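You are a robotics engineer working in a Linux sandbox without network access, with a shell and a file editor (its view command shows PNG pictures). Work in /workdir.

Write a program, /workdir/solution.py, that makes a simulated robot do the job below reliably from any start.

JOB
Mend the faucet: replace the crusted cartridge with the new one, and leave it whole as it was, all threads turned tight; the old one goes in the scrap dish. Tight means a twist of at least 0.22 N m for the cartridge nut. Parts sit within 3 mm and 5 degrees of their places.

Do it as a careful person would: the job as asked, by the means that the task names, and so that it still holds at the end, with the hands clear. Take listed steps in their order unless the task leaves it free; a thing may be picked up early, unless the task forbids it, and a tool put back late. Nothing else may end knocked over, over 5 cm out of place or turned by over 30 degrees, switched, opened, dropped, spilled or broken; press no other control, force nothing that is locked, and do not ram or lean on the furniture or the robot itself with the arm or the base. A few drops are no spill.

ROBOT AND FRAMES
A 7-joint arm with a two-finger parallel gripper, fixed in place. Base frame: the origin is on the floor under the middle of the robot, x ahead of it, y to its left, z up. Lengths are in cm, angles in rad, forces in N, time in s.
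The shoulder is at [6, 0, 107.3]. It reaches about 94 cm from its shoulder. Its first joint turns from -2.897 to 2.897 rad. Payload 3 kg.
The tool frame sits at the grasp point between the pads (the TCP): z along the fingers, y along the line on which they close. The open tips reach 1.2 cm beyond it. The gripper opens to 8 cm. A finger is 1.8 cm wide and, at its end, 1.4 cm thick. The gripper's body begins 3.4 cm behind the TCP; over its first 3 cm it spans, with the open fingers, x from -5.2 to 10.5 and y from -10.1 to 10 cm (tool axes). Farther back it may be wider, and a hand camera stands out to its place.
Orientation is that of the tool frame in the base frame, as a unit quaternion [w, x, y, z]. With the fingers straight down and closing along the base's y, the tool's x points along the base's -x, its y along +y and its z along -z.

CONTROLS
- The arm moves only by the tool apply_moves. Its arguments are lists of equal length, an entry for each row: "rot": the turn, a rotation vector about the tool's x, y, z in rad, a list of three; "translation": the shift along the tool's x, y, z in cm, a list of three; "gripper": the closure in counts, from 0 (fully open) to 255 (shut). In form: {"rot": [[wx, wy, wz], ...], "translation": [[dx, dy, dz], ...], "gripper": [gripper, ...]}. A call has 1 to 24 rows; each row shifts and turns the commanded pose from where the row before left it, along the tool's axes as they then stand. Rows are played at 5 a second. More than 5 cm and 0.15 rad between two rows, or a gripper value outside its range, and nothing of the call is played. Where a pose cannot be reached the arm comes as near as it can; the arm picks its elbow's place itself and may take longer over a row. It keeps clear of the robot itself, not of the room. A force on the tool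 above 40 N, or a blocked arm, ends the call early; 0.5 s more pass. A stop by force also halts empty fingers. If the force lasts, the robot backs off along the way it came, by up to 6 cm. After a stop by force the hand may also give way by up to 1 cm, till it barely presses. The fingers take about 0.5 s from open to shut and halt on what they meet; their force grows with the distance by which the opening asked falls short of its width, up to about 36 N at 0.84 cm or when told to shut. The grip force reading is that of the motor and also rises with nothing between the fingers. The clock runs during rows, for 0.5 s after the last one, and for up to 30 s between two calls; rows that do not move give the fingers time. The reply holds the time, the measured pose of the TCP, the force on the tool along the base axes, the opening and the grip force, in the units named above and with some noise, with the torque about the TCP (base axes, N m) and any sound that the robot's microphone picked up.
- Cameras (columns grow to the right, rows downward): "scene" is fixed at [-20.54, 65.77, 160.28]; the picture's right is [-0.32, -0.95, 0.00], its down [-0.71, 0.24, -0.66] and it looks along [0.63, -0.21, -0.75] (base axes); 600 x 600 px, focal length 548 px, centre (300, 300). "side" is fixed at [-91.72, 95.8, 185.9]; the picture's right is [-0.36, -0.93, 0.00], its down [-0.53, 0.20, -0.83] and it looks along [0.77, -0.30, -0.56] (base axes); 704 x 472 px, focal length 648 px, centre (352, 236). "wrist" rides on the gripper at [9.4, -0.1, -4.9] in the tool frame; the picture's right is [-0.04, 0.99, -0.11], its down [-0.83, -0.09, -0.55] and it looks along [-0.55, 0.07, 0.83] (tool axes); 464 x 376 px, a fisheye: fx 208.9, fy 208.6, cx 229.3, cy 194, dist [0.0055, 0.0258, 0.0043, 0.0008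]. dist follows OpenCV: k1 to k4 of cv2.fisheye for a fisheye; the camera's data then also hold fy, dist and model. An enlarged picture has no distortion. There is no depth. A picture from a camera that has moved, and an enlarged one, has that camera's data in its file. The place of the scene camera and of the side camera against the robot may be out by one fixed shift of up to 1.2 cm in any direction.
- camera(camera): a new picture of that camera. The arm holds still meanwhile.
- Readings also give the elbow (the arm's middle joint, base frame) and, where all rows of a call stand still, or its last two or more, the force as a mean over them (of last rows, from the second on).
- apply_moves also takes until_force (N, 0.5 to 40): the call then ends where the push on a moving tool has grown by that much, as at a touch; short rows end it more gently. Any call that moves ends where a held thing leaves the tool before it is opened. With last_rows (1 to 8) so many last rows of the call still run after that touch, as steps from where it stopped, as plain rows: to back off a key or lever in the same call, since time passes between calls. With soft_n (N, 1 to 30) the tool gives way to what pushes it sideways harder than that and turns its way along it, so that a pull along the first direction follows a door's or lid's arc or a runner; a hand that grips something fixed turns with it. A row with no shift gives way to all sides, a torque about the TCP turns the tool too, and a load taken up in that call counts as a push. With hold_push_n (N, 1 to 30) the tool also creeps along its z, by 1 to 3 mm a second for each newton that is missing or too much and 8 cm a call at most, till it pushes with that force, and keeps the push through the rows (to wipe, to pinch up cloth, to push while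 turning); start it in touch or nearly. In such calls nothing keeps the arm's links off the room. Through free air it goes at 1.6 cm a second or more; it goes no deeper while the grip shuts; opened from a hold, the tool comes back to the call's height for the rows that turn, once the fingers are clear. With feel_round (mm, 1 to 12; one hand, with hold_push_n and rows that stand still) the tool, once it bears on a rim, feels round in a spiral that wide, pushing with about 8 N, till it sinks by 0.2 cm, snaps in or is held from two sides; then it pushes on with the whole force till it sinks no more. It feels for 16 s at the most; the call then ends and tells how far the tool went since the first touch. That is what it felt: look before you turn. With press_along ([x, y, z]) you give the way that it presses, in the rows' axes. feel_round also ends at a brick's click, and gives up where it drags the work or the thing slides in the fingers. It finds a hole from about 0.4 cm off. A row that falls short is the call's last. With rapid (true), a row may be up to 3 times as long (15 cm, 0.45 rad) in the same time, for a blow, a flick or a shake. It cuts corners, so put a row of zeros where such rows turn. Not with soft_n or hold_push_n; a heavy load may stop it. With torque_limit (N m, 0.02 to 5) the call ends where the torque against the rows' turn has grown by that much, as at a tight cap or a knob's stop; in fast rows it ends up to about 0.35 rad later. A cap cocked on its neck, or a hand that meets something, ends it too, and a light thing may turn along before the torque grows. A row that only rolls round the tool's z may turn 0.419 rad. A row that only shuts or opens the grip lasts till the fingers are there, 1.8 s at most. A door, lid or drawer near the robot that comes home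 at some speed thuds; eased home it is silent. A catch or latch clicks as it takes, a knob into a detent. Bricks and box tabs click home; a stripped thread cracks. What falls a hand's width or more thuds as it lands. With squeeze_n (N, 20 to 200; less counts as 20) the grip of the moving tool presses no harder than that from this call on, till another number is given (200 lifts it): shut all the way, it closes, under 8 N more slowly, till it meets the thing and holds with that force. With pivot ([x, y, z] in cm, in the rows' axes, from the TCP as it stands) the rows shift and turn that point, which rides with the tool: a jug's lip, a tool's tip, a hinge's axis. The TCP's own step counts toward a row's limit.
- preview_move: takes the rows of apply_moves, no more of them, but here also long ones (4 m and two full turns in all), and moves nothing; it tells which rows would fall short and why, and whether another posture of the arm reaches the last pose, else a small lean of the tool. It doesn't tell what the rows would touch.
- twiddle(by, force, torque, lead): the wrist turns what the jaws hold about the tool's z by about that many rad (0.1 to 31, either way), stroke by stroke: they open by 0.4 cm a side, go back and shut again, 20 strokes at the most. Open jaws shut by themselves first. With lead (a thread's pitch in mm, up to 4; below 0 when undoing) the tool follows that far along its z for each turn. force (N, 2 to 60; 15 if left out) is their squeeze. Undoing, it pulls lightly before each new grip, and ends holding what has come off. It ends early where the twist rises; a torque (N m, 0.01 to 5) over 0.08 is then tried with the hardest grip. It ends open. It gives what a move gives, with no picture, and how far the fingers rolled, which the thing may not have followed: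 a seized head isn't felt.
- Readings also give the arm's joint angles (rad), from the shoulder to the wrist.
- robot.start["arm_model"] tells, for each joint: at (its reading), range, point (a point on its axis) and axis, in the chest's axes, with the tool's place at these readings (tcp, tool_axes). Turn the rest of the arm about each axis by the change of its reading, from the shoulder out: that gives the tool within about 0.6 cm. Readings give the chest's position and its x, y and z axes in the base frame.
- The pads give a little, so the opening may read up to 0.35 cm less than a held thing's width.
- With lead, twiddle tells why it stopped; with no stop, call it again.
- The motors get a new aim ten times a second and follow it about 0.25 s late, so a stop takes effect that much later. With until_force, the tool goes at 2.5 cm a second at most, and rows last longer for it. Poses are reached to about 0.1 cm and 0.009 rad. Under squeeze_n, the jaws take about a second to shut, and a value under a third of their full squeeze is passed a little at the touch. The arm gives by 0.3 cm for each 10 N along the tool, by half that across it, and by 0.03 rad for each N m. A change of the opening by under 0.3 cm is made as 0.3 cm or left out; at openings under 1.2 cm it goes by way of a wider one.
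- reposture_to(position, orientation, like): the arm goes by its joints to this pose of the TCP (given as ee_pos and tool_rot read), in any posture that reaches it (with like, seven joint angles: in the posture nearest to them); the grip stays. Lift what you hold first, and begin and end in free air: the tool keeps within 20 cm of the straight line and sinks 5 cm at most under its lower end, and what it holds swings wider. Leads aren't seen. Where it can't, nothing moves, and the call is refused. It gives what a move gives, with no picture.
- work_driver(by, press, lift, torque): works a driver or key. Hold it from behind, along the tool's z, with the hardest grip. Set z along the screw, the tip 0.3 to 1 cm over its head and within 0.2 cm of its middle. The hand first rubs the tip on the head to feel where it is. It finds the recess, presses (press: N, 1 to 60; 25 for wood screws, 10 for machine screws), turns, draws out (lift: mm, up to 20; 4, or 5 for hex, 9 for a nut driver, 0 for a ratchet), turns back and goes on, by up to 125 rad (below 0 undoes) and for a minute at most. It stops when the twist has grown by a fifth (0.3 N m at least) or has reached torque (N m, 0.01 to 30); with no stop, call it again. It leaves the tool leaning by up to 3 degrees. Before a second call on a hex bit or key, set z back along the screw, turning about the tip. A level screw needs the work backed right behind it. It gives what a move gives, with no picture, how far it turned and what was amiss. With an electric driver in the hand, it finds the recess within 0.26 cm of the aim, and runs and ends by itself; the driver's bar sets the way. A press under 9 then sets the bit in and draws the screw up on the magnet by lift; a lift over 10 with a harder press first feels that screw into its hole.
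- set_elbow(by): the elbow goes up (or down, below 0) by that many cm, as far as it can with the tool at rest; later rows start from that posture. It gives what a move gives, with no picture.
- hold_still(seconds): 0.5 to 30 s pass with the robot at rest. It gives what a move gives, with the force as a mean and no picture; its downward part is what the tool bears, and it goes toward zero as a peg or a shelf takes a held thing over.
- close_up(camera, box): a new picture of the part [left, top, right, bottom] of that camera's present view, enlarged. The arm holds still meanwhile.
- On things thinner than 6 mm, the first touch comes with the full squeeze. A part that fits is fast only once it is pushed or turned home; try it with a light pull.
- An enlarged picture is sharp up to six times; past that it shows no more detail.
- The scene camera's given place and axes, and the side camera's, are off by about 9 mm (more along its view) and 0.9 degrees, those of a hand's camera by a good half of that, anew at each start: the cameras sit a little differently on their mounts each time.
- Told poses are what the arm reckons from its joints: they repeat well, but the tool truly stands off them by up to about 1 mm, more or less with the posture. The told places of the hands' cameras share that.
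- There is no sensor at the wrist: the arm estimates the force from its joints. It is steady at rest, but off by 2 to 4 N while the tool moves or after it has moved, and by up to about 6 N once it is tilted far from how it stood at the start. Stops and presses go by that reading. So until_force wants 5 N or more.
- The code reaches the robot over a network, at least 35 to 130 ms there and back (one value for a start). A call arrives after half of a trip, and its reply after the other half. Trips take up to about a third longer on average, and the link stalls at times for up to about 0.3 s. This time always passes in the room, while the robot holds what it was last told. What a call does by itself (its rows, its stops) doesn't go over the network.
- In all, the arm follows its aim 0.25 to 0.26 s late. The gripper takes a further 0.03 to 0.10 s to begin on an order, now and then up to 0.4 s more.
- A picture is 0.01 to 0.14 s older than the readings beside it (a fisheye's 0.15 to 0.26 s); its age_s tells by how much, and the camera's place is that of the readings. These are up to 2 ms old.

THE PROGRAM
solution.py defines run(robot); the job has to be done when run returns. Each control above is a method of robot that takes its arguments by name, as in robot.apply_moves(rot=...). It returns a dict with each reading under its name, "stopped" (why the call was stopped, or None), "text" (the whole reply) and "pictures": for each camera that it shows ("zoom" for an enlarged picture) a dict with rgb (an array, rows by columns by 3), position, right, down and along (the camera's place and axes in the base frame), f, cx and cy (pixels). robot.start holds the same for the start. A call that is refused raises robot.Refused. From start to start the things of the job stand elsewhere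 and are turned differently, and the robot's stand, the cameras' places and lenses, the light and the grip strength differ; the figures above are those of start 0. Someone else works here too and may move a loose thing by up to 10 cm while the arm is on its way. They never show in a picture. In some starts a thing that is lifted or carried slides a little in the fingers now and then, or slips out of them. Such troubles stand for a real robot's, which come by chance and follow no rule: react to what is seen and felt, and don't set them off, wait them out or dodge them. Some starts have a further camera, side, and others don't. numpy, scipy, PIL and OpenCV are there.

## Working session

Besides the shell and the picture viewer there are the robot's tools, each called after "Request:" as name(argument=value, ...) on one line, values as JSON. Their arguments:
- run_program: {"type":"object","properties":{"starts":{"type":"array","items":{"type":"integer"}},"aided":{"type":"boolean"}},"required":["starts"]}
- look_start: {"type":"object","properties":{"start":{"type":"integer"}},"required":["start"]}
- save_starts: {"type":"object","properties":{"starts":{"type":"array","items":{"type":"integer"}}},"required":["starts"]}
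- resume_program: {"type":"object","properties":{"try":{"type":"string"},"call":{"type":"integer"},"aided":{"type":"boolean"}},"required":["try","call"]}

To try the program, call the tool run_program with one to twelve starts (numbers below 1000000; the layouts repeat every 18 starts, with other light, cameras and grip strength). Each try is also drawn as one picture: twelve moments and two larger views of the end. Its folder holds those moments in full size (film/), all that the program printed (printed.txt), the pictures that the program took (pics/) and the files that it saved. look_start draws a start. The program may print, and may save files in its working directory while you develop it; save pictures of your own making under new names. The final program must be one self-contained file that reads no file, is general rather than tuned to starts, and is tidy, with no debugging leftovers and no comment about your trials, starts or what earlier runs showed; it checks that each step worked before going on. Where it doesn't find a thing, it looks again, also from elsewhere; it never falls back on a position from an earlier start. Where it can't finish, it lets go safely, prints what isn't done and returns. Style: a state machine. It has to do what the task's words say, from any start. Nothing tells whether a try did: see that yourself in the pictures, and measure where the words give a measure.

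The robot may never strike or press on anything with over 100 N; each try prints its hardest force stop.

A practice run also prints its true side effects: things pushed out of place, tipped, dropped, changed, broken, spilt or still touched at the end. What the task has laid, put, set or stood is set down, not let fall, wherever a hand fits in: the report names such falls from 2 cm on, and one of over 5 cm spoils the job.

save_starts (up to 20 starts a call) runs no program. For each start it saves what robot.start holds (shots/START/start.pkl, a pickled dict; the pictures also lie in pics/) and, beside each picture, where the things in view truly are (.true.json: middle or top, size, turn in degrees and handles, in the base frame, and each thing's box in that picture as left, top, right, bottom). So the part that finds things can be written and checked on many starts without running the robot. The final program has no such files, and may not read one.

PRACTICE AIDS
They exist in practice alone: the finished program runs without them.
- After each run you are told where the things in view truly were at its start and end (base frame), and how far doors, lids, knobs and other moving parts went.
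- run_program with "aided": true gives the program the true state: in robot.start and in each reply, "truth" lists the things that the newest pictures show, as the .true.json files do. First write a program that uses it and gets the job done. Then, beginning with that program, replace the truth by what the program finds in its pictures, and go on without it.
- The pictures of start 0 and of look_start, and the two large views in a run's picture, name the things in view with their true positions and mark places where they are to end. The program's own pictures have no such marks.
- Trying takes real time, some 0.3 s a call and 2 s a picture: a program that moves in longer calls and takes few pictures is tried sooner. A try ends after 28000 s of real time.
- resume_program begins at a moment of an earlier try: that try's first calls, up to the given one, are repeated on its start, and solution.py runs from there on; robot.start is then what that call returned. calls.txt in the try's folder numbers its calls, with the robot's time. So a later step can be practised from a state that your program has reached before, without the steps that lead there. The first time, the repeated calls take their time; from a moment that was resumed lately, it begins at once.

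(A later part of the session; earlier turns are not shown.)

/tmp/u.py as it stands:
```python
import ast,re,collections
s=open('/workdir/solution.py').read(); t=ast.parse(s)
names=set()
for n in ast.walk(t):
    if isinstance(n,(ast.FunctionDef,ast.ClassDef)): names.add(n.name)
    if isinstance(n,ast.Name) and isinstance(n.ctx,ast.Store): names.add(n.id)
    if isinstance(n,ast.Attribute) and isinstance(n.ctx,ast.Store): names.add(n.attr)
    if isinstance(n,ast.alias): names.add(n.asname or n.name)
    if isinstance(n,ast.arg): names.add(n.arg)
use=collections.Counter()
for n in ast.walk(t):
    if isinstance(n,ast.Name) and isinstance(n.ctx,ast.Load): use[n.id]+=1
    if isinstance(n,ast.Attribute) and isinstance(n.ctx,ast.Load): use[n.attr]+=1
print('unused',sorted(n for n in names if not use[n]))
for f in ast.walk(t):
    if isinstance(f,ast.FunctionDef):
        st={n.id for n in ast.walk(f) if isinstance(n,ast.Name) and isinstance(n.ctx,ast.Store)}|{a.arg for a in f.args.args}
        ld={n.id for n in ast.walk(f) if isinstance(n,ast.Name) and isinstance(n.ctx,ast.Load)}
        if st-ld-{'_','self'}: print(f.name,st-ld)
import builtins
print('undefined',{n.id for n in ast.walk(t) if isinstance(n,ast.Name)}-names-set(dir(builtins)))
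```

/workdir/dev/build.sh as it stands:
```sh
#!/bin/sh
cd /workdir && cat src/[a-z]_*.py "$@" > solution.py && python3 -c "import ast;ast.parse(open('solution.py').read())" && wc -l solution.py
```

```bash
cd /workdir && dev/build.sh; awk 'length>100' solution.py; python3 /tmp/u.py; wc -l solution.py; ls runs | tail -8; for r in runs/058_*; do echo $r; grep -n "NUT" $r/log.txt | head -12; done
```

```text
1949 solution.py
unused ['_', 'approach', 'check_stem', 'drag', 'give_up', 'grip', 'make_room', 'measure', 'next_step', 'press', 'release', 'scrap', 'seek', 'survey', 'tighten', 'unscrew', 'verify', 'withdraw']
undefined set()
1949 solution.py
057_start175
057_start176
058_start143
058_start145
058_start149
058_start162
058_start167
058_start169
runs/058_start143
104:   NUT TRUE (26.00,54.00,80.6) y-30.0 t0 TRUE (25.90,53.90,78.8) y-44.0 t0
111:   NUT TRUE (26.00,54.00,80.6) y143.0 t0 TRUE (25.90,53.90,78.8) y-44.0 t0
118:   NUT TRUE (26.00,54.00,80.7) y-45.0 t0 TRUE (25.90,53.90,78.8) y-44.0 t0
128:   NUT TRUE (26.00,54.00,80.8) y127.0 t0 TRUE (25.90,53.90,78.8) y-44.0 t0
138:   NUT TRUE (25.90,54.00,80.9) y-62.0 t1 TRUE (25.90,53.90,78.8) y-44.0 t0
runs/058_start145
104:   NUT TRUE (57.50,9.10,81.0) y21.0 t0 TRUE (57.30,9.10,79.3) y-97.0 t0
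112:   NUT TRUE (57.50,9.10,81.1) y-168.0 t0 TRUE (57.30,9.10,79.3) y-97.0 t0
119:   NUT TRUE (57.50,9.10,81.1) y4.0 t0 TRUE (57.30,9.10,79.3) y-97.0 t0
126:   NUT TRUE (57.50,9.10,81.2) y176.0 t0 TRUE (57.30,9.10,79.3) y-97.0 t0
134:   NUT TRUE (57.50,9.10,81.3) y-12.0 t0 TRUE (57.30,9.10,79.3) y-97.0 t0
142:   NUT TRUE (57.50,9.10,81.3) y158.0 t0 TRUE (57.30,9.10,79.3) y-97.0 t0
149:   NUT TRUE (57.40,9.10,81.5) y-28.0 t0 TRUE (57.30,9.10,79.3) y-97.0 t0
runs/058_start149
104:   NUT TRUE (37.10,64.00,81.7) y64.0 t0 TRUE (37.00,63.90,80.0) y-51.0 t0
111:   NUT TRUE (37.10,64.00,81.8) y-123.0 t0 TRUE (37.00,63.90,80.0) y-51.0 t0
118:   NUT TRUE (37.10,64.00,81.9) y50.0 t0 TRUE (37.00,63.90,80.0) y-51.0 t0
125:   NUT TRUE (37.10,64.00,81.9) y-138.0 t0 TRUE (37.00,63.90,80.0) y-51.0 t0
134:   NUT TRUE (37.10,64.00,82.0) y33.0 t0 TRUE (37.00,63.90,80.0) y-51.0 t0
141:   NUT TRUE (37.10,64.00,82.1) y-155.0 t0 TRUE (37.00,63.90,80.0) y-51.0 t0
148:   NUT TRUE (37.10,64.00,82.2) y18.0 t0 TRUE (37.00,63.90,80.0) y-51.0 t0
155:   NUT TRUE (37.10,64.00,82.3) y-169.0 t0 TRUE (37.00,63.90,80.0) y-51.0 t0
runs/058_start162
106:   NUT TRUE (36.00,55.20,81.0) y-26.0 t0 TRUE (35.90,55.10,79.2) y-43.0 t1
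114:   NUT TRUE (36.00,55.20,81.0) y146.0 t0 TRUE (35.90,55.10,79.2) y-43.0 t1
121:   NUT TRUE (36.00,55.20,81.1) y-42.0 t0 TRUE (35.90,55.10,79.2) y-43.0 t1
128:   NUT TRUE (36.00,55.20,81.2) y130.0 t0 TRUE (35.90,55.10,79.2) y-43.0 t1
136:   NUT TRUE (36.00,55.20,81.5) y-60.0 t0 TRUE (35.90,55.10,79.2) y-43.0 t1
runs/058_start167
109:   NUT TRUE (37.10,64.00,81.7) y60.0 t0 TRUE (37.00,63.90,80.0) y-51.0 t0
118:   NUT TRUE (37.10,64.00,81.8) y-126.0 t0 TRUE (37.00,63.90,80.0) y-51.0 t0
126:   NUT TRUE (37.10,64.00,81.9) y46.0 t0 TRUE (37.00,63.90,80.0) y-51.0 t0
133:   NUT TRUE (37.10,64.00,81.9) y-142.0 t0 TRUE (37.00,63.90,80.0) y-51.0 t0
141:   NUT TRUE (37.10,64.00,82.0) y29.0 t0 TRUE (37.00,63.90,80.0) y-51.0 t0
148:   NUT TRUE (37.10,64.00,82.1) y-159.0 t0 TRUE (37.00,63.90,80.0) y-51.0 t0
157:   NUT TRUE (37.10,64.00,82.1) y13.0 t0 TRUE (37.00,63.90,80.0) y-51.0 t0
165:   NUT TRUE (37.20,64.00,82.3) y-180.0 t0 TRUE (37.00,63.90,80.0) y-51.0 t0
runs/058_start169
107:   NUT TRUE (26.00,54.00,80.4) y70.0 t0 TRUE (25.80,53.90,78.7) y-49.0 t0
114:   NUT TRUE (26.00,54.00,80.4) y-118.0 t0 TRUE (25.80,53.90,78.7) y-49.0 t0
122:   NUT TRUE (26.00,54.00,80.5) y56.0 t0 TRUE (25.80,53.90,78.7) y-49.0 t0
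129:   NUT TRUE (26.00,54.00,80.6) y-131.0 t0 TRUE (25.80,53.90,78.7) y-49.0 t0
137:   NUT TRUE (26.00,54.00,80.6) y37.0 t0 TRUE (25.80,53.90,78.7) y-49.0 t0
144:   NUT TRUE (26.00,54.00,80.7) y-151.0 t0 TRUE (25.80,53.90,78.7) y-49.0 t0
152:   NUT TRUE (26.00,54.00,80.8) y21.0 t0 TRUE (25.80,53.90,78.7) y-49.0 t0
159:   NUT TRUE (25.90,53.90,80.9) y-169.0 t2 TRUE (25.80,53.90,78.7) y-49.0 t0
```

```bash
cd /workdir && sed -n 1,700p solution.py
```

```text
"""Mend a faucet: replace its crusted cartridge with the new one.

The lever, the shroud and the cartridge nut come off and are stood on the bench. The crusted
cartridge goes in the scrap dish and the new one in its seat. Then the nut is screwed down tight,
and the shroud and the lever are pressed back on.

Things are found by fitting the outlines of simple solid models to the edges in the pictures.
The same models tell where the hand has room. Job, at the end of the file, is the state machine.
"""

import copy
import math
from dataclasses import dataclass
from enum import Enum, auto
from functools import cached_property, lru_cache
from itertools import chain
from operator import itemgetter

import cv2
import numpy as np
from scipy import ndimage
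from scipy.optimize import least_squares
from scipy.spatial.transform import Rotation

# ---------------------------------------------------------------- geometry
# Lengths are in cm and angles in rad. A pose is a 4 x 4 matrix, or a stack of them.

UP = np.array([0.0, 0.0, 1.0])
first = itemgetter(0)


def unit(v):
    return v / (np.linalg.norm(v, axis=-1, keepdims=True) + 1e-12)


def wrap(angle):
    return (angle + math.pi) % (2 * math.pi) - math.pi


def pose(place=(0, 0, 0), turn=(0, 0, 0)):
    """The pose (or poses) with this place and this rotation vector."""
    place, turn = np.broadcast_arrays(np.asarray(place, float), np.asarray(turn, float))
    out = np.zeros(place.shape[:-1] + (4, 4))
    axes = Rotation.from_rotvec(turn.reshape(-1, 3).copy()).as_matrix()
    out[..., :3, :3] = axes.reshape(place.shape[:-1] + (3, 3))
    out[..., :3, 3] = place
    out[..., 3, 3] = 1
    return out


def inverse(frame):
    return np.linalg.inv(frame)


def placed(frame, points):
    """Points given in a frame, as seen from outside that frame."""
    return points @ np.swapaxes(frame[..., :3, :3], -1, -2) + frame[..., None, :3, 3]


def raised(frame, height):
    return pose(height * UP) @ frame


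def at_height(frame, height):
    return raised(frame, height - frame[2, 3])


def turn_between(a, b):
    """The shortest rotation vector that takes direction a to direction b."""
    axis = np.cross(a, b)
    return unit(axis) * math.atan2(np.linalg.norm(axis), np.dot(a, b))


def heading(frame):
    return math.atan2(frame[1, 0], frame[0, 0])


def tilt(frame):
    return math.acos(np.clip(frame[2, 2], -1, 1))


def turned_alike(frames, other):
    return np.abs(frames - other)[:, :3, :3].max((1, 2)) < 0.3


def level(angle):
    return np.array([math.cos(angle), math.sin(angle), 0.0])


def flat_distance(a, b):
    return np.linalg.norm(np.asarray(a)[..., :2] - np.asarray(b)[..., :2], axis=-1)


def disc(middle, radius, step):
    """A level grid of points round a middle."""
    line = np.arange(-round(radius / step), round(radius / step) + 1) * step
    x, y = (v.ravel() for v in np.meshgrid(line, line))
    keep = np.hypot(x, y) <= radius + 1e-6
    return np.c_[x[keep], y[keep], np.zeros(keep.sum())] + middle


class Solid:
    """A box, or a cylinder along its own z, given by its frame and half sizes."""

    def __init__(self, frame, half, is_round, rounding=0.0):
        self.frame, self.half = frame, np.asarray(half, float)
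        self.is_round, self.rounding = is_round, rounding
        self.inward = inverse(frame)

    def distance(self, points):
        p = np.abs(placed(self.inward, points))
        if self.is_round:
            over = np.stack([np.hypot(p[..., 0], p[..., 1]), p[..., 2]], -1) - self.half[1:]
        else:
            over = p - self.half
        return np.linalg.norm(np.maximum(over, 0), axis=-1) + np.minimum(over.max(-1), 0)

    def hides(self, points, eye, margin):
        """Which lines from the points to the eye pass through the solid, grown by margin."""
        half = self.half + margin - 0.35 * self.rounding
        p = placed(self.inward, points)
        d = placed(self.inward, eye[None]) - p + 1e-9
        ends = np.stack([(-half - p) / d, (half - p) / d])
        enter, leave = ends.min(0), ends.max(0)
        if self.is_round:
            a = (d[:, :2] ** 2).sum(1)
            b = (p[:, :2] * d[:, :2]).sum(1)
            root = np.sqrt(np.maximum(b * b - a * ((p[:, :2] ** 2).sum(1) - half[0] ** 2), 0))
            enter[:, :2] = ((-b - root) / a)[:, None]
            leave[:, :2] = ((-b + root) / a)[:, None]
        return np.maximum(enter.max(1), 0) < np.minimum(leave.min(1), 1)


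class Shape:
    """A thing as a set of solids, with marks along the edges that a camera may see.

    A mark holds its point, the edge's direction, the normals of the two faces that meet
    there (zero along the flank of a cylinder) and the radius to which the edge is rounded.
    """

    def __init__(self, spacing, chrome=False):
        self.spacing, self.chrome = spacing, chrome
        self.solids = []
        self.marks = np.zeros((0, 13))

    def _mark(self, frame, points, along, face_a, face_b, rounding):
        vectors = [np.broadcast_to(v, points.shape) @ frame[:3, :3].T
                   for v in (along, face_a, face_b)]
        rows = np.hstack([placed(frame, points), *vectors, np.full((len(points), 1), rounding)])
        self.marks = np.vstack([self.marks, rows])

    def _spread(self, length):
        count = max(1, round(length / self.spacing))
        return (np.arange(count) + 0.5) / count - 0.5

    def rim(self, radius, z, facing=1, outward=1, rounding=0.0):
        angles = 2 * math.pi * self._spread(2 * math.pi * radius)
        radial = np.c_[np.cos(angles), np.sin(angles), 0 * angles]
        points = radial * (radius - rounding) + UP * (z - facing * rounding)
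        self._mark(pose(), points, np.cross(UP, radial), facing * UP, outward * radial, rounding)
        return self

    def rod(self, radius, start, end, rounding=0.0, marked=True):
        start, end = np.asarray(start, float), np.asarray(end, float)
        length = np.linalg.norm(end - start)
        frame = pose((start + end) / 2, turn_between(UP, end - start))
        self.solids.append(Solid(frame, (radius, radius, length / 2), True, rounding))
        for side in (UP, -UP) if marked else ():
            points = np.outer(self._spread(length) * (length - 2 * rounding), UP)
            self._mark(frame, points, side, 0.0, 0.0, radius)
        return self

    def drum(self, radius, foot, top, rounding=0.0):
        self.rod(radius, foot * UP, top * UP, rounding)
        return self.rim(radius, top, rounding=rounding).rim(radius, foot, facing=-1)

    def block(self, middle, size, turn=(0, 0, 0), rounding=0.0, marked=True):
        frame, half, axes = pose(middle, turn), np.asarray(size) / 2, np.eye(3)
        self.solids.append(Solid(frame, half, False, rounding))
        core = half - rounding
        for i, j, k in ((0, 1, 2), (1, 2, 0), (2, 0, 1)) if marked else ():
            for a in (axes[j], -axes[j]):
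                for b in (axes[k], -axes[k]):
                    points = (np.outer(2 * self._spread(size[i]), axes[i]) + a + b) * core
                    self._mark(frame, points, axes[i], a, b, rounding)
        return self

    def add(self, other, frame=None, scale=1.0):
        """Take in another shape, scaled and then placed."""
        frame = pose() if frame is None else frame
        for s in other.solids:
            own = s.frame.copy()
            own[:3, 3] *= scale
            self.solids.append(Solid(frame @ own, s.half * scale, s.is_round, s.rounding * scale))
        m = other.marks
        self._mark(frame, m[:, :3] * scale, m[:, 3:6], m[:, 6:9], m[:, 9:12], m[:, 12:] * scale)
        return self

    def scaled(self, scale):
        return Shape(self.spacing, self.chrome).add(self, scale=scale)

    def distance(self, points):
        return np.min([s.distance(points) for s in self.solids], axis=0)

    def hides(self, points, eye, margin=-0.04):
        return np.any([s.hides(points, eye, margin) for s in self.solids], axis=0)

    @cached_property
    def skin(self):
        """Points spread over the solids' surfaces."""
        out = []
        for s in self.solids:
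            lines = [np.linspace(-h, h, 2 + int(h / self.spacing)) for h in s.half]
            if s.is_round:
                ring = [s.half[0] * level(a) for a in np.arange(12) * math.pi / 6]
                points = np.array([p + z * UP for p in ring for z in lines[2]])
            else:
                points = np.stack(np.meshgrid(*lines), -1).reshape(-1, 3)
                points = points[(np.abs(points) > s.half - 1e-6).any(1)]
            out.append(placed(s.frame, points))
        return np.vstack(out)

    def outline(self, eyes, every=1):
        """For each eye: the edge points, their directions, normals and weights (0 if unseen)."""
        marks = self.marks[::every]
        point, along, face_a, face_b = (marks[:, i:i + 3] for i in (0, 3, 6, 9))
        rounding = marks[:, 12]
        sight = eyes[..., None, :] - point
        across = sight - (sight * along).sum(-1, keepdims=True) * along
        reach = np.linalg.norm(across, axis=-1) + 1e-9
        across /= reach[..., None]
        side = np.cross(along, across)
        side *= np.where((side * (face_a + face_b)).sum(-1, keepdims=True) < -1e-9, -1, 1)
        near = np.minimum(rounding / reach, 1)[..., None]
        edge = point + rounding[:, None] * (near * across + np.sqrt(1 - near ** 2) * side)
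        a, b = (sight * face_a).sum(-1) > 0, (sight * face_b).sum(-1) > 0
        seen = np.where(face_a.any(1), np.where(rounding > 0, a ^ b, a | b), reach > rounding)
        outward = np.where(rounding[:, None] > 0, side, face_a + face_b)
        return edge, along, outward, seen * reach / np.linalg.norm(sight, axis=-1)


@dataclass(eq=False)
class Thing:
    name: str
    shape: Shape
    frame: np.ndarray = None

    @property
    def place(self):
        return self.frame[:3, 3]

    @property
    def skin(self):
        return placed(self.frame, self.shape.skin)

    def distance(self, points):
        return self.shape.distance(placed(inverse(self.frame), points))

    def hides(self, points, eye, margin):
        inward = inverse(self.frame)
        return self.shape.hides(placed(inward, points), placed(inward, eye[None])[0], margin)


# ------------------------------------------------------------------ shapes
# Each shape stands on its origin. The spout and the lever point along x, and a cartridge's
# key along -y. The faucet and its parts share one size factor, which is measured.

USUAL_SIZE = 0.97
BOARD_TOP = 0.78
DISH_FLOOR = 0.4
DISH_ROOM = (5.0, 3.8, 3.2)     # how far from the dish's origin a thing in it has its middle
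LEAFLET_LEAN = 1.09

BASE = (Shape(0.4)
        .block((0, 0, BOARD_TOP / 2), (12, 10, BOARD_TOP))
        .block((7.06, 0, 0.1), (2.1, 2.25, 0.2)).block((-7.06, 0, 0.1), (2.1, 2.25, 0.2))
        .rod(3.05, BOARD_TOP * UP, 1.32 * UP, marked=False).rim(3.05, 1.32)
        .rod(2.56, 1.4 * UP, 5.3 * UP).rod(2.845, 5.7 * UP, 6.6 * UP)
        .rod(0.95, (2.6, 0, 3.8), (9, 0, 5.45)).rod(0.87, (9, 0, 5.45), (16, 0, 7.3))
        .rod(0.95, (16, 0, 7.3), (18.4, 0, 6.8), marked=False)
        .rod(1.0, (18.6, 0, 4.3), (18.3, 0, 7.1), marked=False))
BODY = Shape(0.4).add(BASE).rim(2.845, 6.6).drum(2.04, 6.6, 8.06)
CARTRIDGE = (Shape(0.25).drum(1.735, 0, 3.78).rod(1.14, 3.78 * UP, 4.63 * UP).rim(1.14, 4.63)
             .block((0, 0, 5.74), (0.89, 0.89, 2.06), rounding=0.07)
             .block((0, -1.85, 2.49), (0.58, 0.42, 1.8), rounding=0.07))
NUT = Shape(0.3).drum(2.465, 0, 2.39).rim(1.22, 2.39, outward=-1).rim(2.1, 0, -1, -1)
SHROUD = (Shape(0.3, chrome=True).drum(2.845, 0, 3.58)
          .rim(1.33, 3.58, outward=-1).rim(2.65, 0, -1, -1))
LEVER = (Shape(0.3, chrome=True).drum(2.1, 0, 2.78, 0.37)
         .block((5.5, 0, 2.27), (7.9, 1.52, 0.46), rounding=0.15))
LEVER_DROOP = 0.14      # how far the lever's arm slopes down when it lies on its side
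DISH = (Shape(0.5).block((0, 0, DISH_FLOOR / 2), (11, 8.4, DISH_FLOOR), marked=False)
        .block((0, 4.62, 1.37), (11, 0.25, 2.74)).block((0, -4.62, 1.37), (11, 0.25, 2.74))
        .block((6.0, 0, 1.37), (0.25, 8.2, 2.74)).block((-6.0, 0, 1.37), (0.25, 8.2, 2.74)))
LEAFLET_FACE = pose(turn=(LEAFLET_LEAN, 0, 0)) @ pose((0, 14.8, 0))
LEAFLET = (Shape(1.0).add(Shape(1.0).block((0, 0, 0), (41.2, 29.6, 0.2)), LEAFLET_FACE)
           .block((0, 9.6, 0.1), (41.2, 19, 0.2), marked=False))


@dataclass(frozen=True)
class Hold:
    """Where a part can be pinched: how high, how wide, and at which turns about its axis."""
    height: float
    width: float
    turns: tuple = tuple(range(0, 360, 10))
    cost: float = 0.0
    flats: bool = False     # whether the pads close on flat faces, which fixes the part's turn


@dataclass(frozen=True)
class Kind:
    shape: Shape
    seat: float         # height of its foot over the bench when it is fitted
    entry: float        # how far over that it begins to fit closely
    rest: float         # how far over that it may stand until it is pushed or turned home
    is_round: bool
    holds: tuple


CARTRIDGE_KIND = Kind(CARTRIDGE, 5.61, 2.45, 0.3, False, (
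    Hold(6.15, 0.89, (0, 90, 180, 270), flats=True),
    Hold(2.7, 3.47, (*range(40, 141, 10), *range(220, 321, 10)), cost=2),
    Hold(6.2, 1.1, cost=6)))
NUT_KIND = Kind(NUT, 7.32, 1.0, 0.6, True, (
    Hold(2.05, 5.05),
    Hold(1.2, 5.05, cost=2),
    Hold(0.65, 5.05, cost=5)))
SHROUD_KIND = Kind(SHROUD, 6.61, 3.1, 0.5, True, (
    Hold(3.3, 5.69),
    Hold(1.6, 5.69, cost=2)))
LEVER_KIND = Kind(LEVER, 10.48, 1.9, 0.6, False, (
    Hold(2.2, 4.2, (0, 180)),
    Hold(2.2, 4.2, cost=1),
    Hold(0.8, 4.2, (80, 90, 100, 260, 270, 280), cost=2),
    Hold(0.35, 4.2, (80, 90, 100, 260, 270, 280), cost=4),
    Hold(0.8, 4.2, cost=8)))
FAUCET = (Shape(0.4).add(BASE).add(SHROUD, pose(SHROUD_KIND.seat * UP))
          .add(LEVER, pose(LEVER_KIND.seat * UP)))

# The hand, in the tool frame: palm, connector, camera with its stalk, and wrist.
PALM = Shape(1.0).block((0, 0, -4.9), (4.4, 20.2, 3.0)).block((0, 0, -8.4), (6.2, 20.2, 4.0))
HAND = (Shape(1.0).add(PALM).block((-4.0, 0, -8.7), (2.4, 9.0, 5.4))
        .block((10.3, 0, -6.3), (2.8, 3.0, 2.8), (0, -0.58, 0))
        .rod(0.7, (10.3, 0, -7.0), (3.0, 0, -11.5)).rod(5.5, -30 * UP, -11 * UP))


@lru_cache(maxsize=None)
def fingers(gap):
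    shape = Shape(0.6)
    for side in (1, -1):
        shape.block((0, side * (gap / 2 + 0.7), 0.15), (1.8, 1.4, 2.1))
        shape.block((0, side * (gap / 2 + 1.7), -2.1), (2.0, 2.0, 2.6))
    return shape


# ------------------------------------------------------------------ vision

EDGE_BINS = 12


class Mount:
    """How a camera truly sits, relative to where its data say it does."""

    def __init__(self):
        self.error = pose()


class View:
    """One picture with its camera, and the things (the hand) that block its sight."""

    def __init__(self, picture, mount=None, blockers=()):
        self.rgb = np.asarray(picture["rgb"])
        self.size = np.array(self.rgb.shape[1::-1])
< truncated lines 374-401 >
...s))

    def index(self, pixels):
        """Rows and columns of these pixels, and which of them lie in the picture."""
        whole = np.rint(np.clip(pixels, 0, self.size - 1)).astype(np.int32)
        inside = ((whole > 1) & (whole < self.size - 2)).all(-1)
        if self.fisheye is not None:
            inside &= np.linalg.norm(pixels - self.centre, axis=-1) < 0.49 * self.size[0]
        return whole[..., 1], whole[..., 0], inside

    def sample(self, image, points):
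        """The image's values where these points show, and which of them show at all."""
        rows, columns, inside = self.index(self.project(points))
        return image[rows, columns], inside

    def open_to(self, points, others=(), margin=0.15):
        """Which points are hidden neither by the hand nor by these other things."""
        free = np.ones(len(points), bool)
        for thing in (*self.blockers, *others):
            free &= ~thing.hides(points, self.eye, margin)
        return free

    @cached_property
    def tint(self):
        """How much redder and how much bluer than the green bench each pixel is."""
        tone = np.log(cv2.GaussianBlur(self.rgb.astype(np.float32), (0, 0), 1.2) + 8)
        tint = tone[..., [0, 2]] - tone[..., 1:2]
        steps = np.arange(-0.6, 0.07, 0.02)
        pixels = tint.reshape(-1, 2)
        counts = np.histogramdd(pixels, [steps] * 2, weights=np.clip(-pixels.sum(1), 0, 0.3) ** 2)
        counts = ndimage.gaussian_filter(counts[0], 1)
        return tint - steps[list(np.unravel_index(counts.argmax(), counts.shape))] - 0.01

    @cached_property
    def colours(self):
        """Masks of the pixels that look like the bench, stand out from it, are red, or blue."""
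        redder, bluer = self.tint[..., 0], self.tint[..., 1]
        bench = np.hypot(redder, bluer) < 0.11
        grey = np.log(cv2.GaussianBlur(self.rgb.mean(2), (0, 0), 1.0) + 10)
        contrast = cv2.morphologyEx(grey, cv2.MORPH_GRADIENT, np.ones((5, 5), np.uint8))
        return {"bench": bench, "other": ~bench, "odd": ~bench | (contrast > 0.25),
                "red": redder > 0.7, "blue": (bluer > 0.35) & (redder < 0)}

    @cached_property
    def edges(self):
        """Edge points, and for each direction and pixel the nearest one that runs that way."""
        tone = np.log(cv2.GaussianBlur(self.rgb.astype(np.float32), (0, 0), 1.0) + 25)
        grey = tone.mean(2, keepdims=True)
        hue = cv2.GaussianBlur(tone - grey, (0, 0), 0.7)
        tone = np.dstack([grey, hue])
        gx, gy = (cv2.Sobel(tone, cv2.CV_32F, *d, scale=1 / 8) for d in ((1, 0), (0, 1)))
        xx, yy, xy = (gx * gx).sum(2), (gy * gy).sum(2), (gx * gy).sum(2)
        angle = 0.5 * np.arctan2(2 * xy, xx - yy)
        strength = np.sqrt((xx + yy + np.hypot(xx - yy, 2 * xy)) / 2)
        floor = max(2.6 * np.percentile(strength[strength > 0], 35), 0.007)
        grain = cv2.medianBlur(np.minimum(200 * strength / floor, 250).astype(np.uint8), 15)
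        floor = floor * np.maximum(grain / 100, 1)
        normal = np.dstack([np.cos(angle), np.sin(angle)])
        slope = (normal * np.minimum(strength / floor * 100, 30000)[..., None]).astype(np.int16)
        thin = cv2.Canny(slope[..., 0].copy(), slope[..., 1].copy(), 100, 200, L2gradient=True)
        rows, columns = np.nonzero(thin)
        n = normal[rows, columns]
        before, on, after = (
            ndimage.map_coordinates(strength, [rows + k * n[:, 1], columns + k * n[:, 0]],
                                    order=1, mode="nearest") for k in (-1, 0, 1))
        offset = (after - before) / np.maximum(2 * (2 * on - before - after), 1e-6)
        points = np.c_[columns, rows] + np.clip(offset, -0.7, 0.7)[:, None] * n
        points = np.vstack([points, [-1e4, -1e4]])
        nearest = np.full((EDGE_BINS, *thin.shape), len(points) - 1, np.int32)
        for k in range(EDGE_BINS):
            off_course = np.abs(wrap(2 * (angle[rows, columns] - k * math.pi / EDGE_BINS))) / 2
            chosen = np.flatnonzero(off_course < 0.3)
            if len(chosen):
                blank = np.ones(thin.shape, np.uint8)
                blank[rows[chosen], columns[chosen]] = 0
                labels = cv2.distanceTransformWithLabels(blank, cv2.DIST_L2, 5,
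                                                         labelType=cv2.DIST_LABEL_PIXEL)[1]
                nearest[k] = chosen[labels - 1]
        return points, nearest

    def match(self, shape, frames, every=1):
        """Pair the shape's outline, in each of these frames, with the picture's edges."""
        relative = inverse(self.frame) @ frames
        edge, along, outward, weight = shape.outline(inverse(relative)[..., :3, 3], every)
        local = placed(relative, edge)
        pixels = self.lens(local)
        run = self.lens(placed(relative, edge + 0.02 * along)) - pixels
        normal = unit(run[..., ::-1] * [-1, 1])
        angle = np.arctan2(normal[..., 1], normal[..., 0])
        bins = np.rint(angle * EDGE_BINS / math.pi).astype(np.int32) % EDGE_BINS
        rows, columns, inside = self.index(pixels)
        points, nearest = self.edges
        depth = local[..., 2] if self.fisheye is None else np.linalg.norm(local, axis=-1)
        return Match(edge, outward, pixels, normal, points[nearest[bins, rows, columns]],
                     np.abs(depth) / self.focal[0], weight, inside)


@dataclass
class Match:
    edge: np.ndarray        # outline points in the shape's frame
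    outward: np.ndarray     # the shape's normals there
    pixels: np.ndarray      # where the points would show
    normal: np.ndarray
    found: np.ndarray       # the nearest edge point that runs the same way
    pixel_size: np.ndarray
    weight: np.ndarray
    inside: np.ndarray

    def closeness(self, tolerance):
        miss = np.linalg.norm(self.found - self.pixels, axis=-1)
        return np.exp(-0.5 * miss ** 2 / ((tolerance / self.pixel_size) ** 2 + 1))

    def misses(self, view, frames, scale=1.0):
        """By how many cm the outline would lie beside its edges with the shape in these frames."""
        pixels = view.project(placed(frames, self.edge * scale))
        return ((pixels - self.found) * self.normal).sum(-1) * self.pixel_size


def rough_scores(shape, frames, views, tolerance, marks=130):
    """For many frames at once, the share of the outline that the pictures bear out."""
    every = max(1, round(len(shape.marks) / marks))
    scores = np.zeros(len(frames))
    for start in range(0, len(frames), 1000):
        for view in views:
            m = view.match(shape, frames[start:start + 1000], every)
            hits = (m.weight * m.inside * m.closeness(tolerance)).sum(-1)
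            scores[start:start + 1000] += hits / (m.weight.sum(-1) + 1e-6)
    return scores / len(views)


def visible_match(shape, frame, view, others):
    """A match in which hidden parts of the outline carry no weight."""
    m = view.match(shape, frame)
    eye = placed(inverse(frame), view.eye[None])[0]
    m.weight = (m.weight * m.inside * ~shape.hides(m.edge, eye)
                * view.open_to(placed(frame, m.edge), others, margin=-0.04))
    return m


def score(shape, frame, views, others=(), tolerance=0.05):
    """The share of the visible outline that lies on edges in the pictures."""
    matches = [visible_match(shape, frame, view, others) for view in views]
    hits = sum((m.weight * m.closeness(tolerance)).sum() for m in matches)
    return hits / max(sum(m.weight.sum() for m in matches), 10)


def nudged(frame, step):
    """The frame shifted and turned about its own origin, along the outer axes."""
    origin = pose(frame[..., :3, 3])
    return origin @ pose(step[..., :3], step[..., 3:]) @ inverse(origin) @ frame


def refine(shape, frame, views, freedom, others, tolerances):
    """Least-squares fit of the outline to the edges.

    freedom is how far each of the frame's six coordinates may be off.
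    """
    free = np.flatnonzero(freedom)
    prior, total = np.asarray(freedom)[free] ** -2.0, np.zeros(6)
    for tolerance in tolerances:
        matches = [visible_match(shape, frame, view, others) for view in views]
        weight = np.concatenate([m.weight * m.closeness(tolerance) for m in matches]) / 0.1 ** 2
        probes = nudged(frame, np.vstack([np.zeros(6), 1e-4 * np.eye(6)[free]]))
        misses = np.hstack([m.misses(view, probes) for view, m in zip(views, matches)])
        slope = (misses[1:] - misses[0]) / 1e-4
        step = np.zeros(6)
        step[free] = -np.linalg.solve(slope * weight @ slope.T + np.diag(prior),
                                      slope @ (weight * misses[0]) + prior * total[free])
        total += step
        frame = nudged(frame, step)
    return frame


def colour_share(points, frames, views, colour):
    """For each frame, the share of its points in view that show this colour."""
    hits, seen = np.zeros(len(frames)), np.zeros(len(frames))
    for start in range(0, len(frames), 5000):
        batch = slice(start, start + 5000)
        for view in views:
            shows, inside = view.sample(view.colours[colour], placed(frames[batch], points))
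            hits[batch] += (shows & inside).sum(-1)
            seen[batch] += inside.sum(-1)
    return hits / np.maximum(seen, 0.5 * len(points))


def belief(shape, frame, views, others=(), tolerance=0.05):
    """Like score, but the edges that the thing would cover must be missing as well.

    Chrome that mirrors the bench can't be told from it, so edges missing there count less.
    """
    thing, hits, total = Thing("", shape, frame), 0.0, 0.0
    for view in views:
        m = visible_match(shape, frame, view, others)
        hit = m.weight * m.closeness(tolerance)
        faint = (shape.chrome & (m.outward @ frame[2, :3] < 0.25)
                 & view.sample(view.colours["bench"], placed(frame, m.edge))[0])
        hits += hit.sum()
        total += (m.weight - 0.6 * faint * (m.weight - hit)).sum()
        for other in others:
            if thing.hides(other.skin, view.eye, 0.0).any():
                rest = [o for o in others if o is not other]
                m = visible_match(other.shape, other.frame, view, rest)
                covered = m.weight * thing.hides(placed(other.frame, m.edge), view.eye, -0.2)
                hits += (covered * (1 - m.closeness(tolerance / 2))).sum() / 2
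                total += covered.sum() / 2
    return hits / max(total, 0.15 * len(shape.marks))


def spread_over(places, frames):
    """Every one of these frames, shifted to every one of these places."""
    return (pose(places)[:, None] @ frames).reshape(-1, 4, 4)


def headings(count, span=2 * math.pi):
    return pose(turn=np.outer(np.arange(count) * span / count, UP))


def search(shape, guesses, views, spread, tolerance, others=(), final=0.05):
    """Let the likeliest guesses climb toward the edges; returns the best belief and frame.

    spread is about how far, in each of the six coordinates, the nearest guess may be off.
    """
    dice = np.random.default_rng(0)
    frames = guesses[np.argsort(-rough_scores(shape, guesses, views, tolerance, marks=70))[:64]]
    for keep, shrink in ((48, 1.0), (32, 0.8), (16, 0.6), (8, 0.4), (5, 0.3)):
        steps = dice.normal(size=(len(frames), 24, 6)) * spread * shrink * 0.7
        steps[:, 0] = 0
        brood = nudged(frames[:, None], steps)
        scores = rough_scores(shape, brood.reshape(-1, 4, 4), views, tolerance * shrink)
        scores = scores.reshape(len(frames), -1)
        frames = brood[np.arange(len(frames)), scores.argmax(1)][np.argsort(-scores.max(1))[:keep]]
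    ladder = np.geomspace(max(0.6 * tolerance, final), final, 6)
    frames = [refine(shape, f, views, spread, others, ladder) for f in frames]
    return max(((belief(shape, f, views, others, final), f) for f in frames), key=first)


# ----------------------------------------------------------------- finding

SURE = 0.55     # the share of an outline that has to show for a part to count as seen
LIKELY = 0.4    # the same where nothing could be mistaken for it
BENCH_HEIGHTS = np.arange(66.0, 83.0, 4.0)
# How far a part may be off along x, y and z, and about x and y.
PLAY_IN_SEAT = (0.05, 0.05, 0.2, 0.01, 0.01)
PLAY_ON_TOP = (0.3, 0.3, 0, 0, 0)


def likeliest(frames, shares, count):
    return frames[np.argsort(-shares)[:count]]


def find_faucet(views, places, spread):
    """The whole faucet: a wooden board with bare bench round it, and the right outline."""
    ring = np.array([level(a) for a in np.arange(16) * math.pi / 8])
    frames = pose(places)
    shares = (colour_share(4.3 * ring + BOARD_TOP * UP, frames, views, "other")
              * colour_share(10 * ring, frames, views, "bench")
              - colour_share(3 * ring, frames, views, "red"))
    guesses = spread_over(likeliest(places, shares, 250), headings(36))
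    return search(FAUCET.scaled(USUAL_SIZE), guesses, views, (0.8, 0.8, spread, 0, 0, 0.1), 0.6,
                  final=0.15)


def measure_faucet(views, rough, mount):
    """Fit the faucet's frame, its size factor and the camera's seat to all these pictures.

    Until the seat is known the pictures disagree, so each one is first matched by itself.
    """
    spread = np.array([2, 2, 2, 0.05, 0.03] + [0.35, 0.35, 0.7] + [0.008] * 3)
    alone = np.array([0.8, 0.8, 1.0, 0.01, 0.01, 0.03])
    guesses = nudged(rough, np.random.default_rng(0).normal(size=(1500, 6)) * alone)
    frames = [search(FAUCET.scaled(USUAL_SIZE), guesses, [view], alone / 2, 0.5)[1]
              for view in views]

    def apply(values):
        mount.error = pose(values[5:8], values[8:])
        return nudged(rough, np.r_[values[:3], values[3] * UP]), USUAL_SIZE + values[4]

    def misses(values):
        frame, scale = apply(values)
        return np.concatenate([values / spread] + [w * m.misses(view, frame, scale / size) / 0.1
                                                   for view, m, w in zip(views, matches, weights)])

    fitted, size = np.zeros(len(spread)), USUAL_SIZE
    for tolerance in (0.06, 0.2, 0.15, 0.1, 0.08, 0.06, 0.05, 0.04, 0.04):
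        matches = [visible_match(FAUCET.scaled(size), f, v, ()) for f, v in zip(frames, views)]
        weights = [np.sqrt(m.weight * m.closeness(tolerance)) for m in matches]
        fitted = least_squares(misses, fitted, x_scale=spread, loss="soft_l1", f_scale=2).x
        faucet, size = apply(fitted)
        frames = [faucet] * len(views)
    return faucet, size


def find_leaflet(views, middle, others):
    """The leaflet: a leaning sheet whose foot stands on bare bench."""
    across = np.linspace(-18, 18, 7)
    sheet = placed(LEAFLET_FACE, np.array([(x, y, 0) for x in across for y in (-12.5, 0)]))
    bare = np.array([(x, -2.5, 0) for x in (-24, *across, 24)] + [(-24, 1, 0), (24, 1, 0)])
    places = disc(middle, 50, 2.0)
    ring = np.array([4 * level(a) for a in np.arange(8) * math.pi / 4])
    on_border = np.abs(colour_share(ring, pose(places), views, "bench") - 0.5) < 0.3
```

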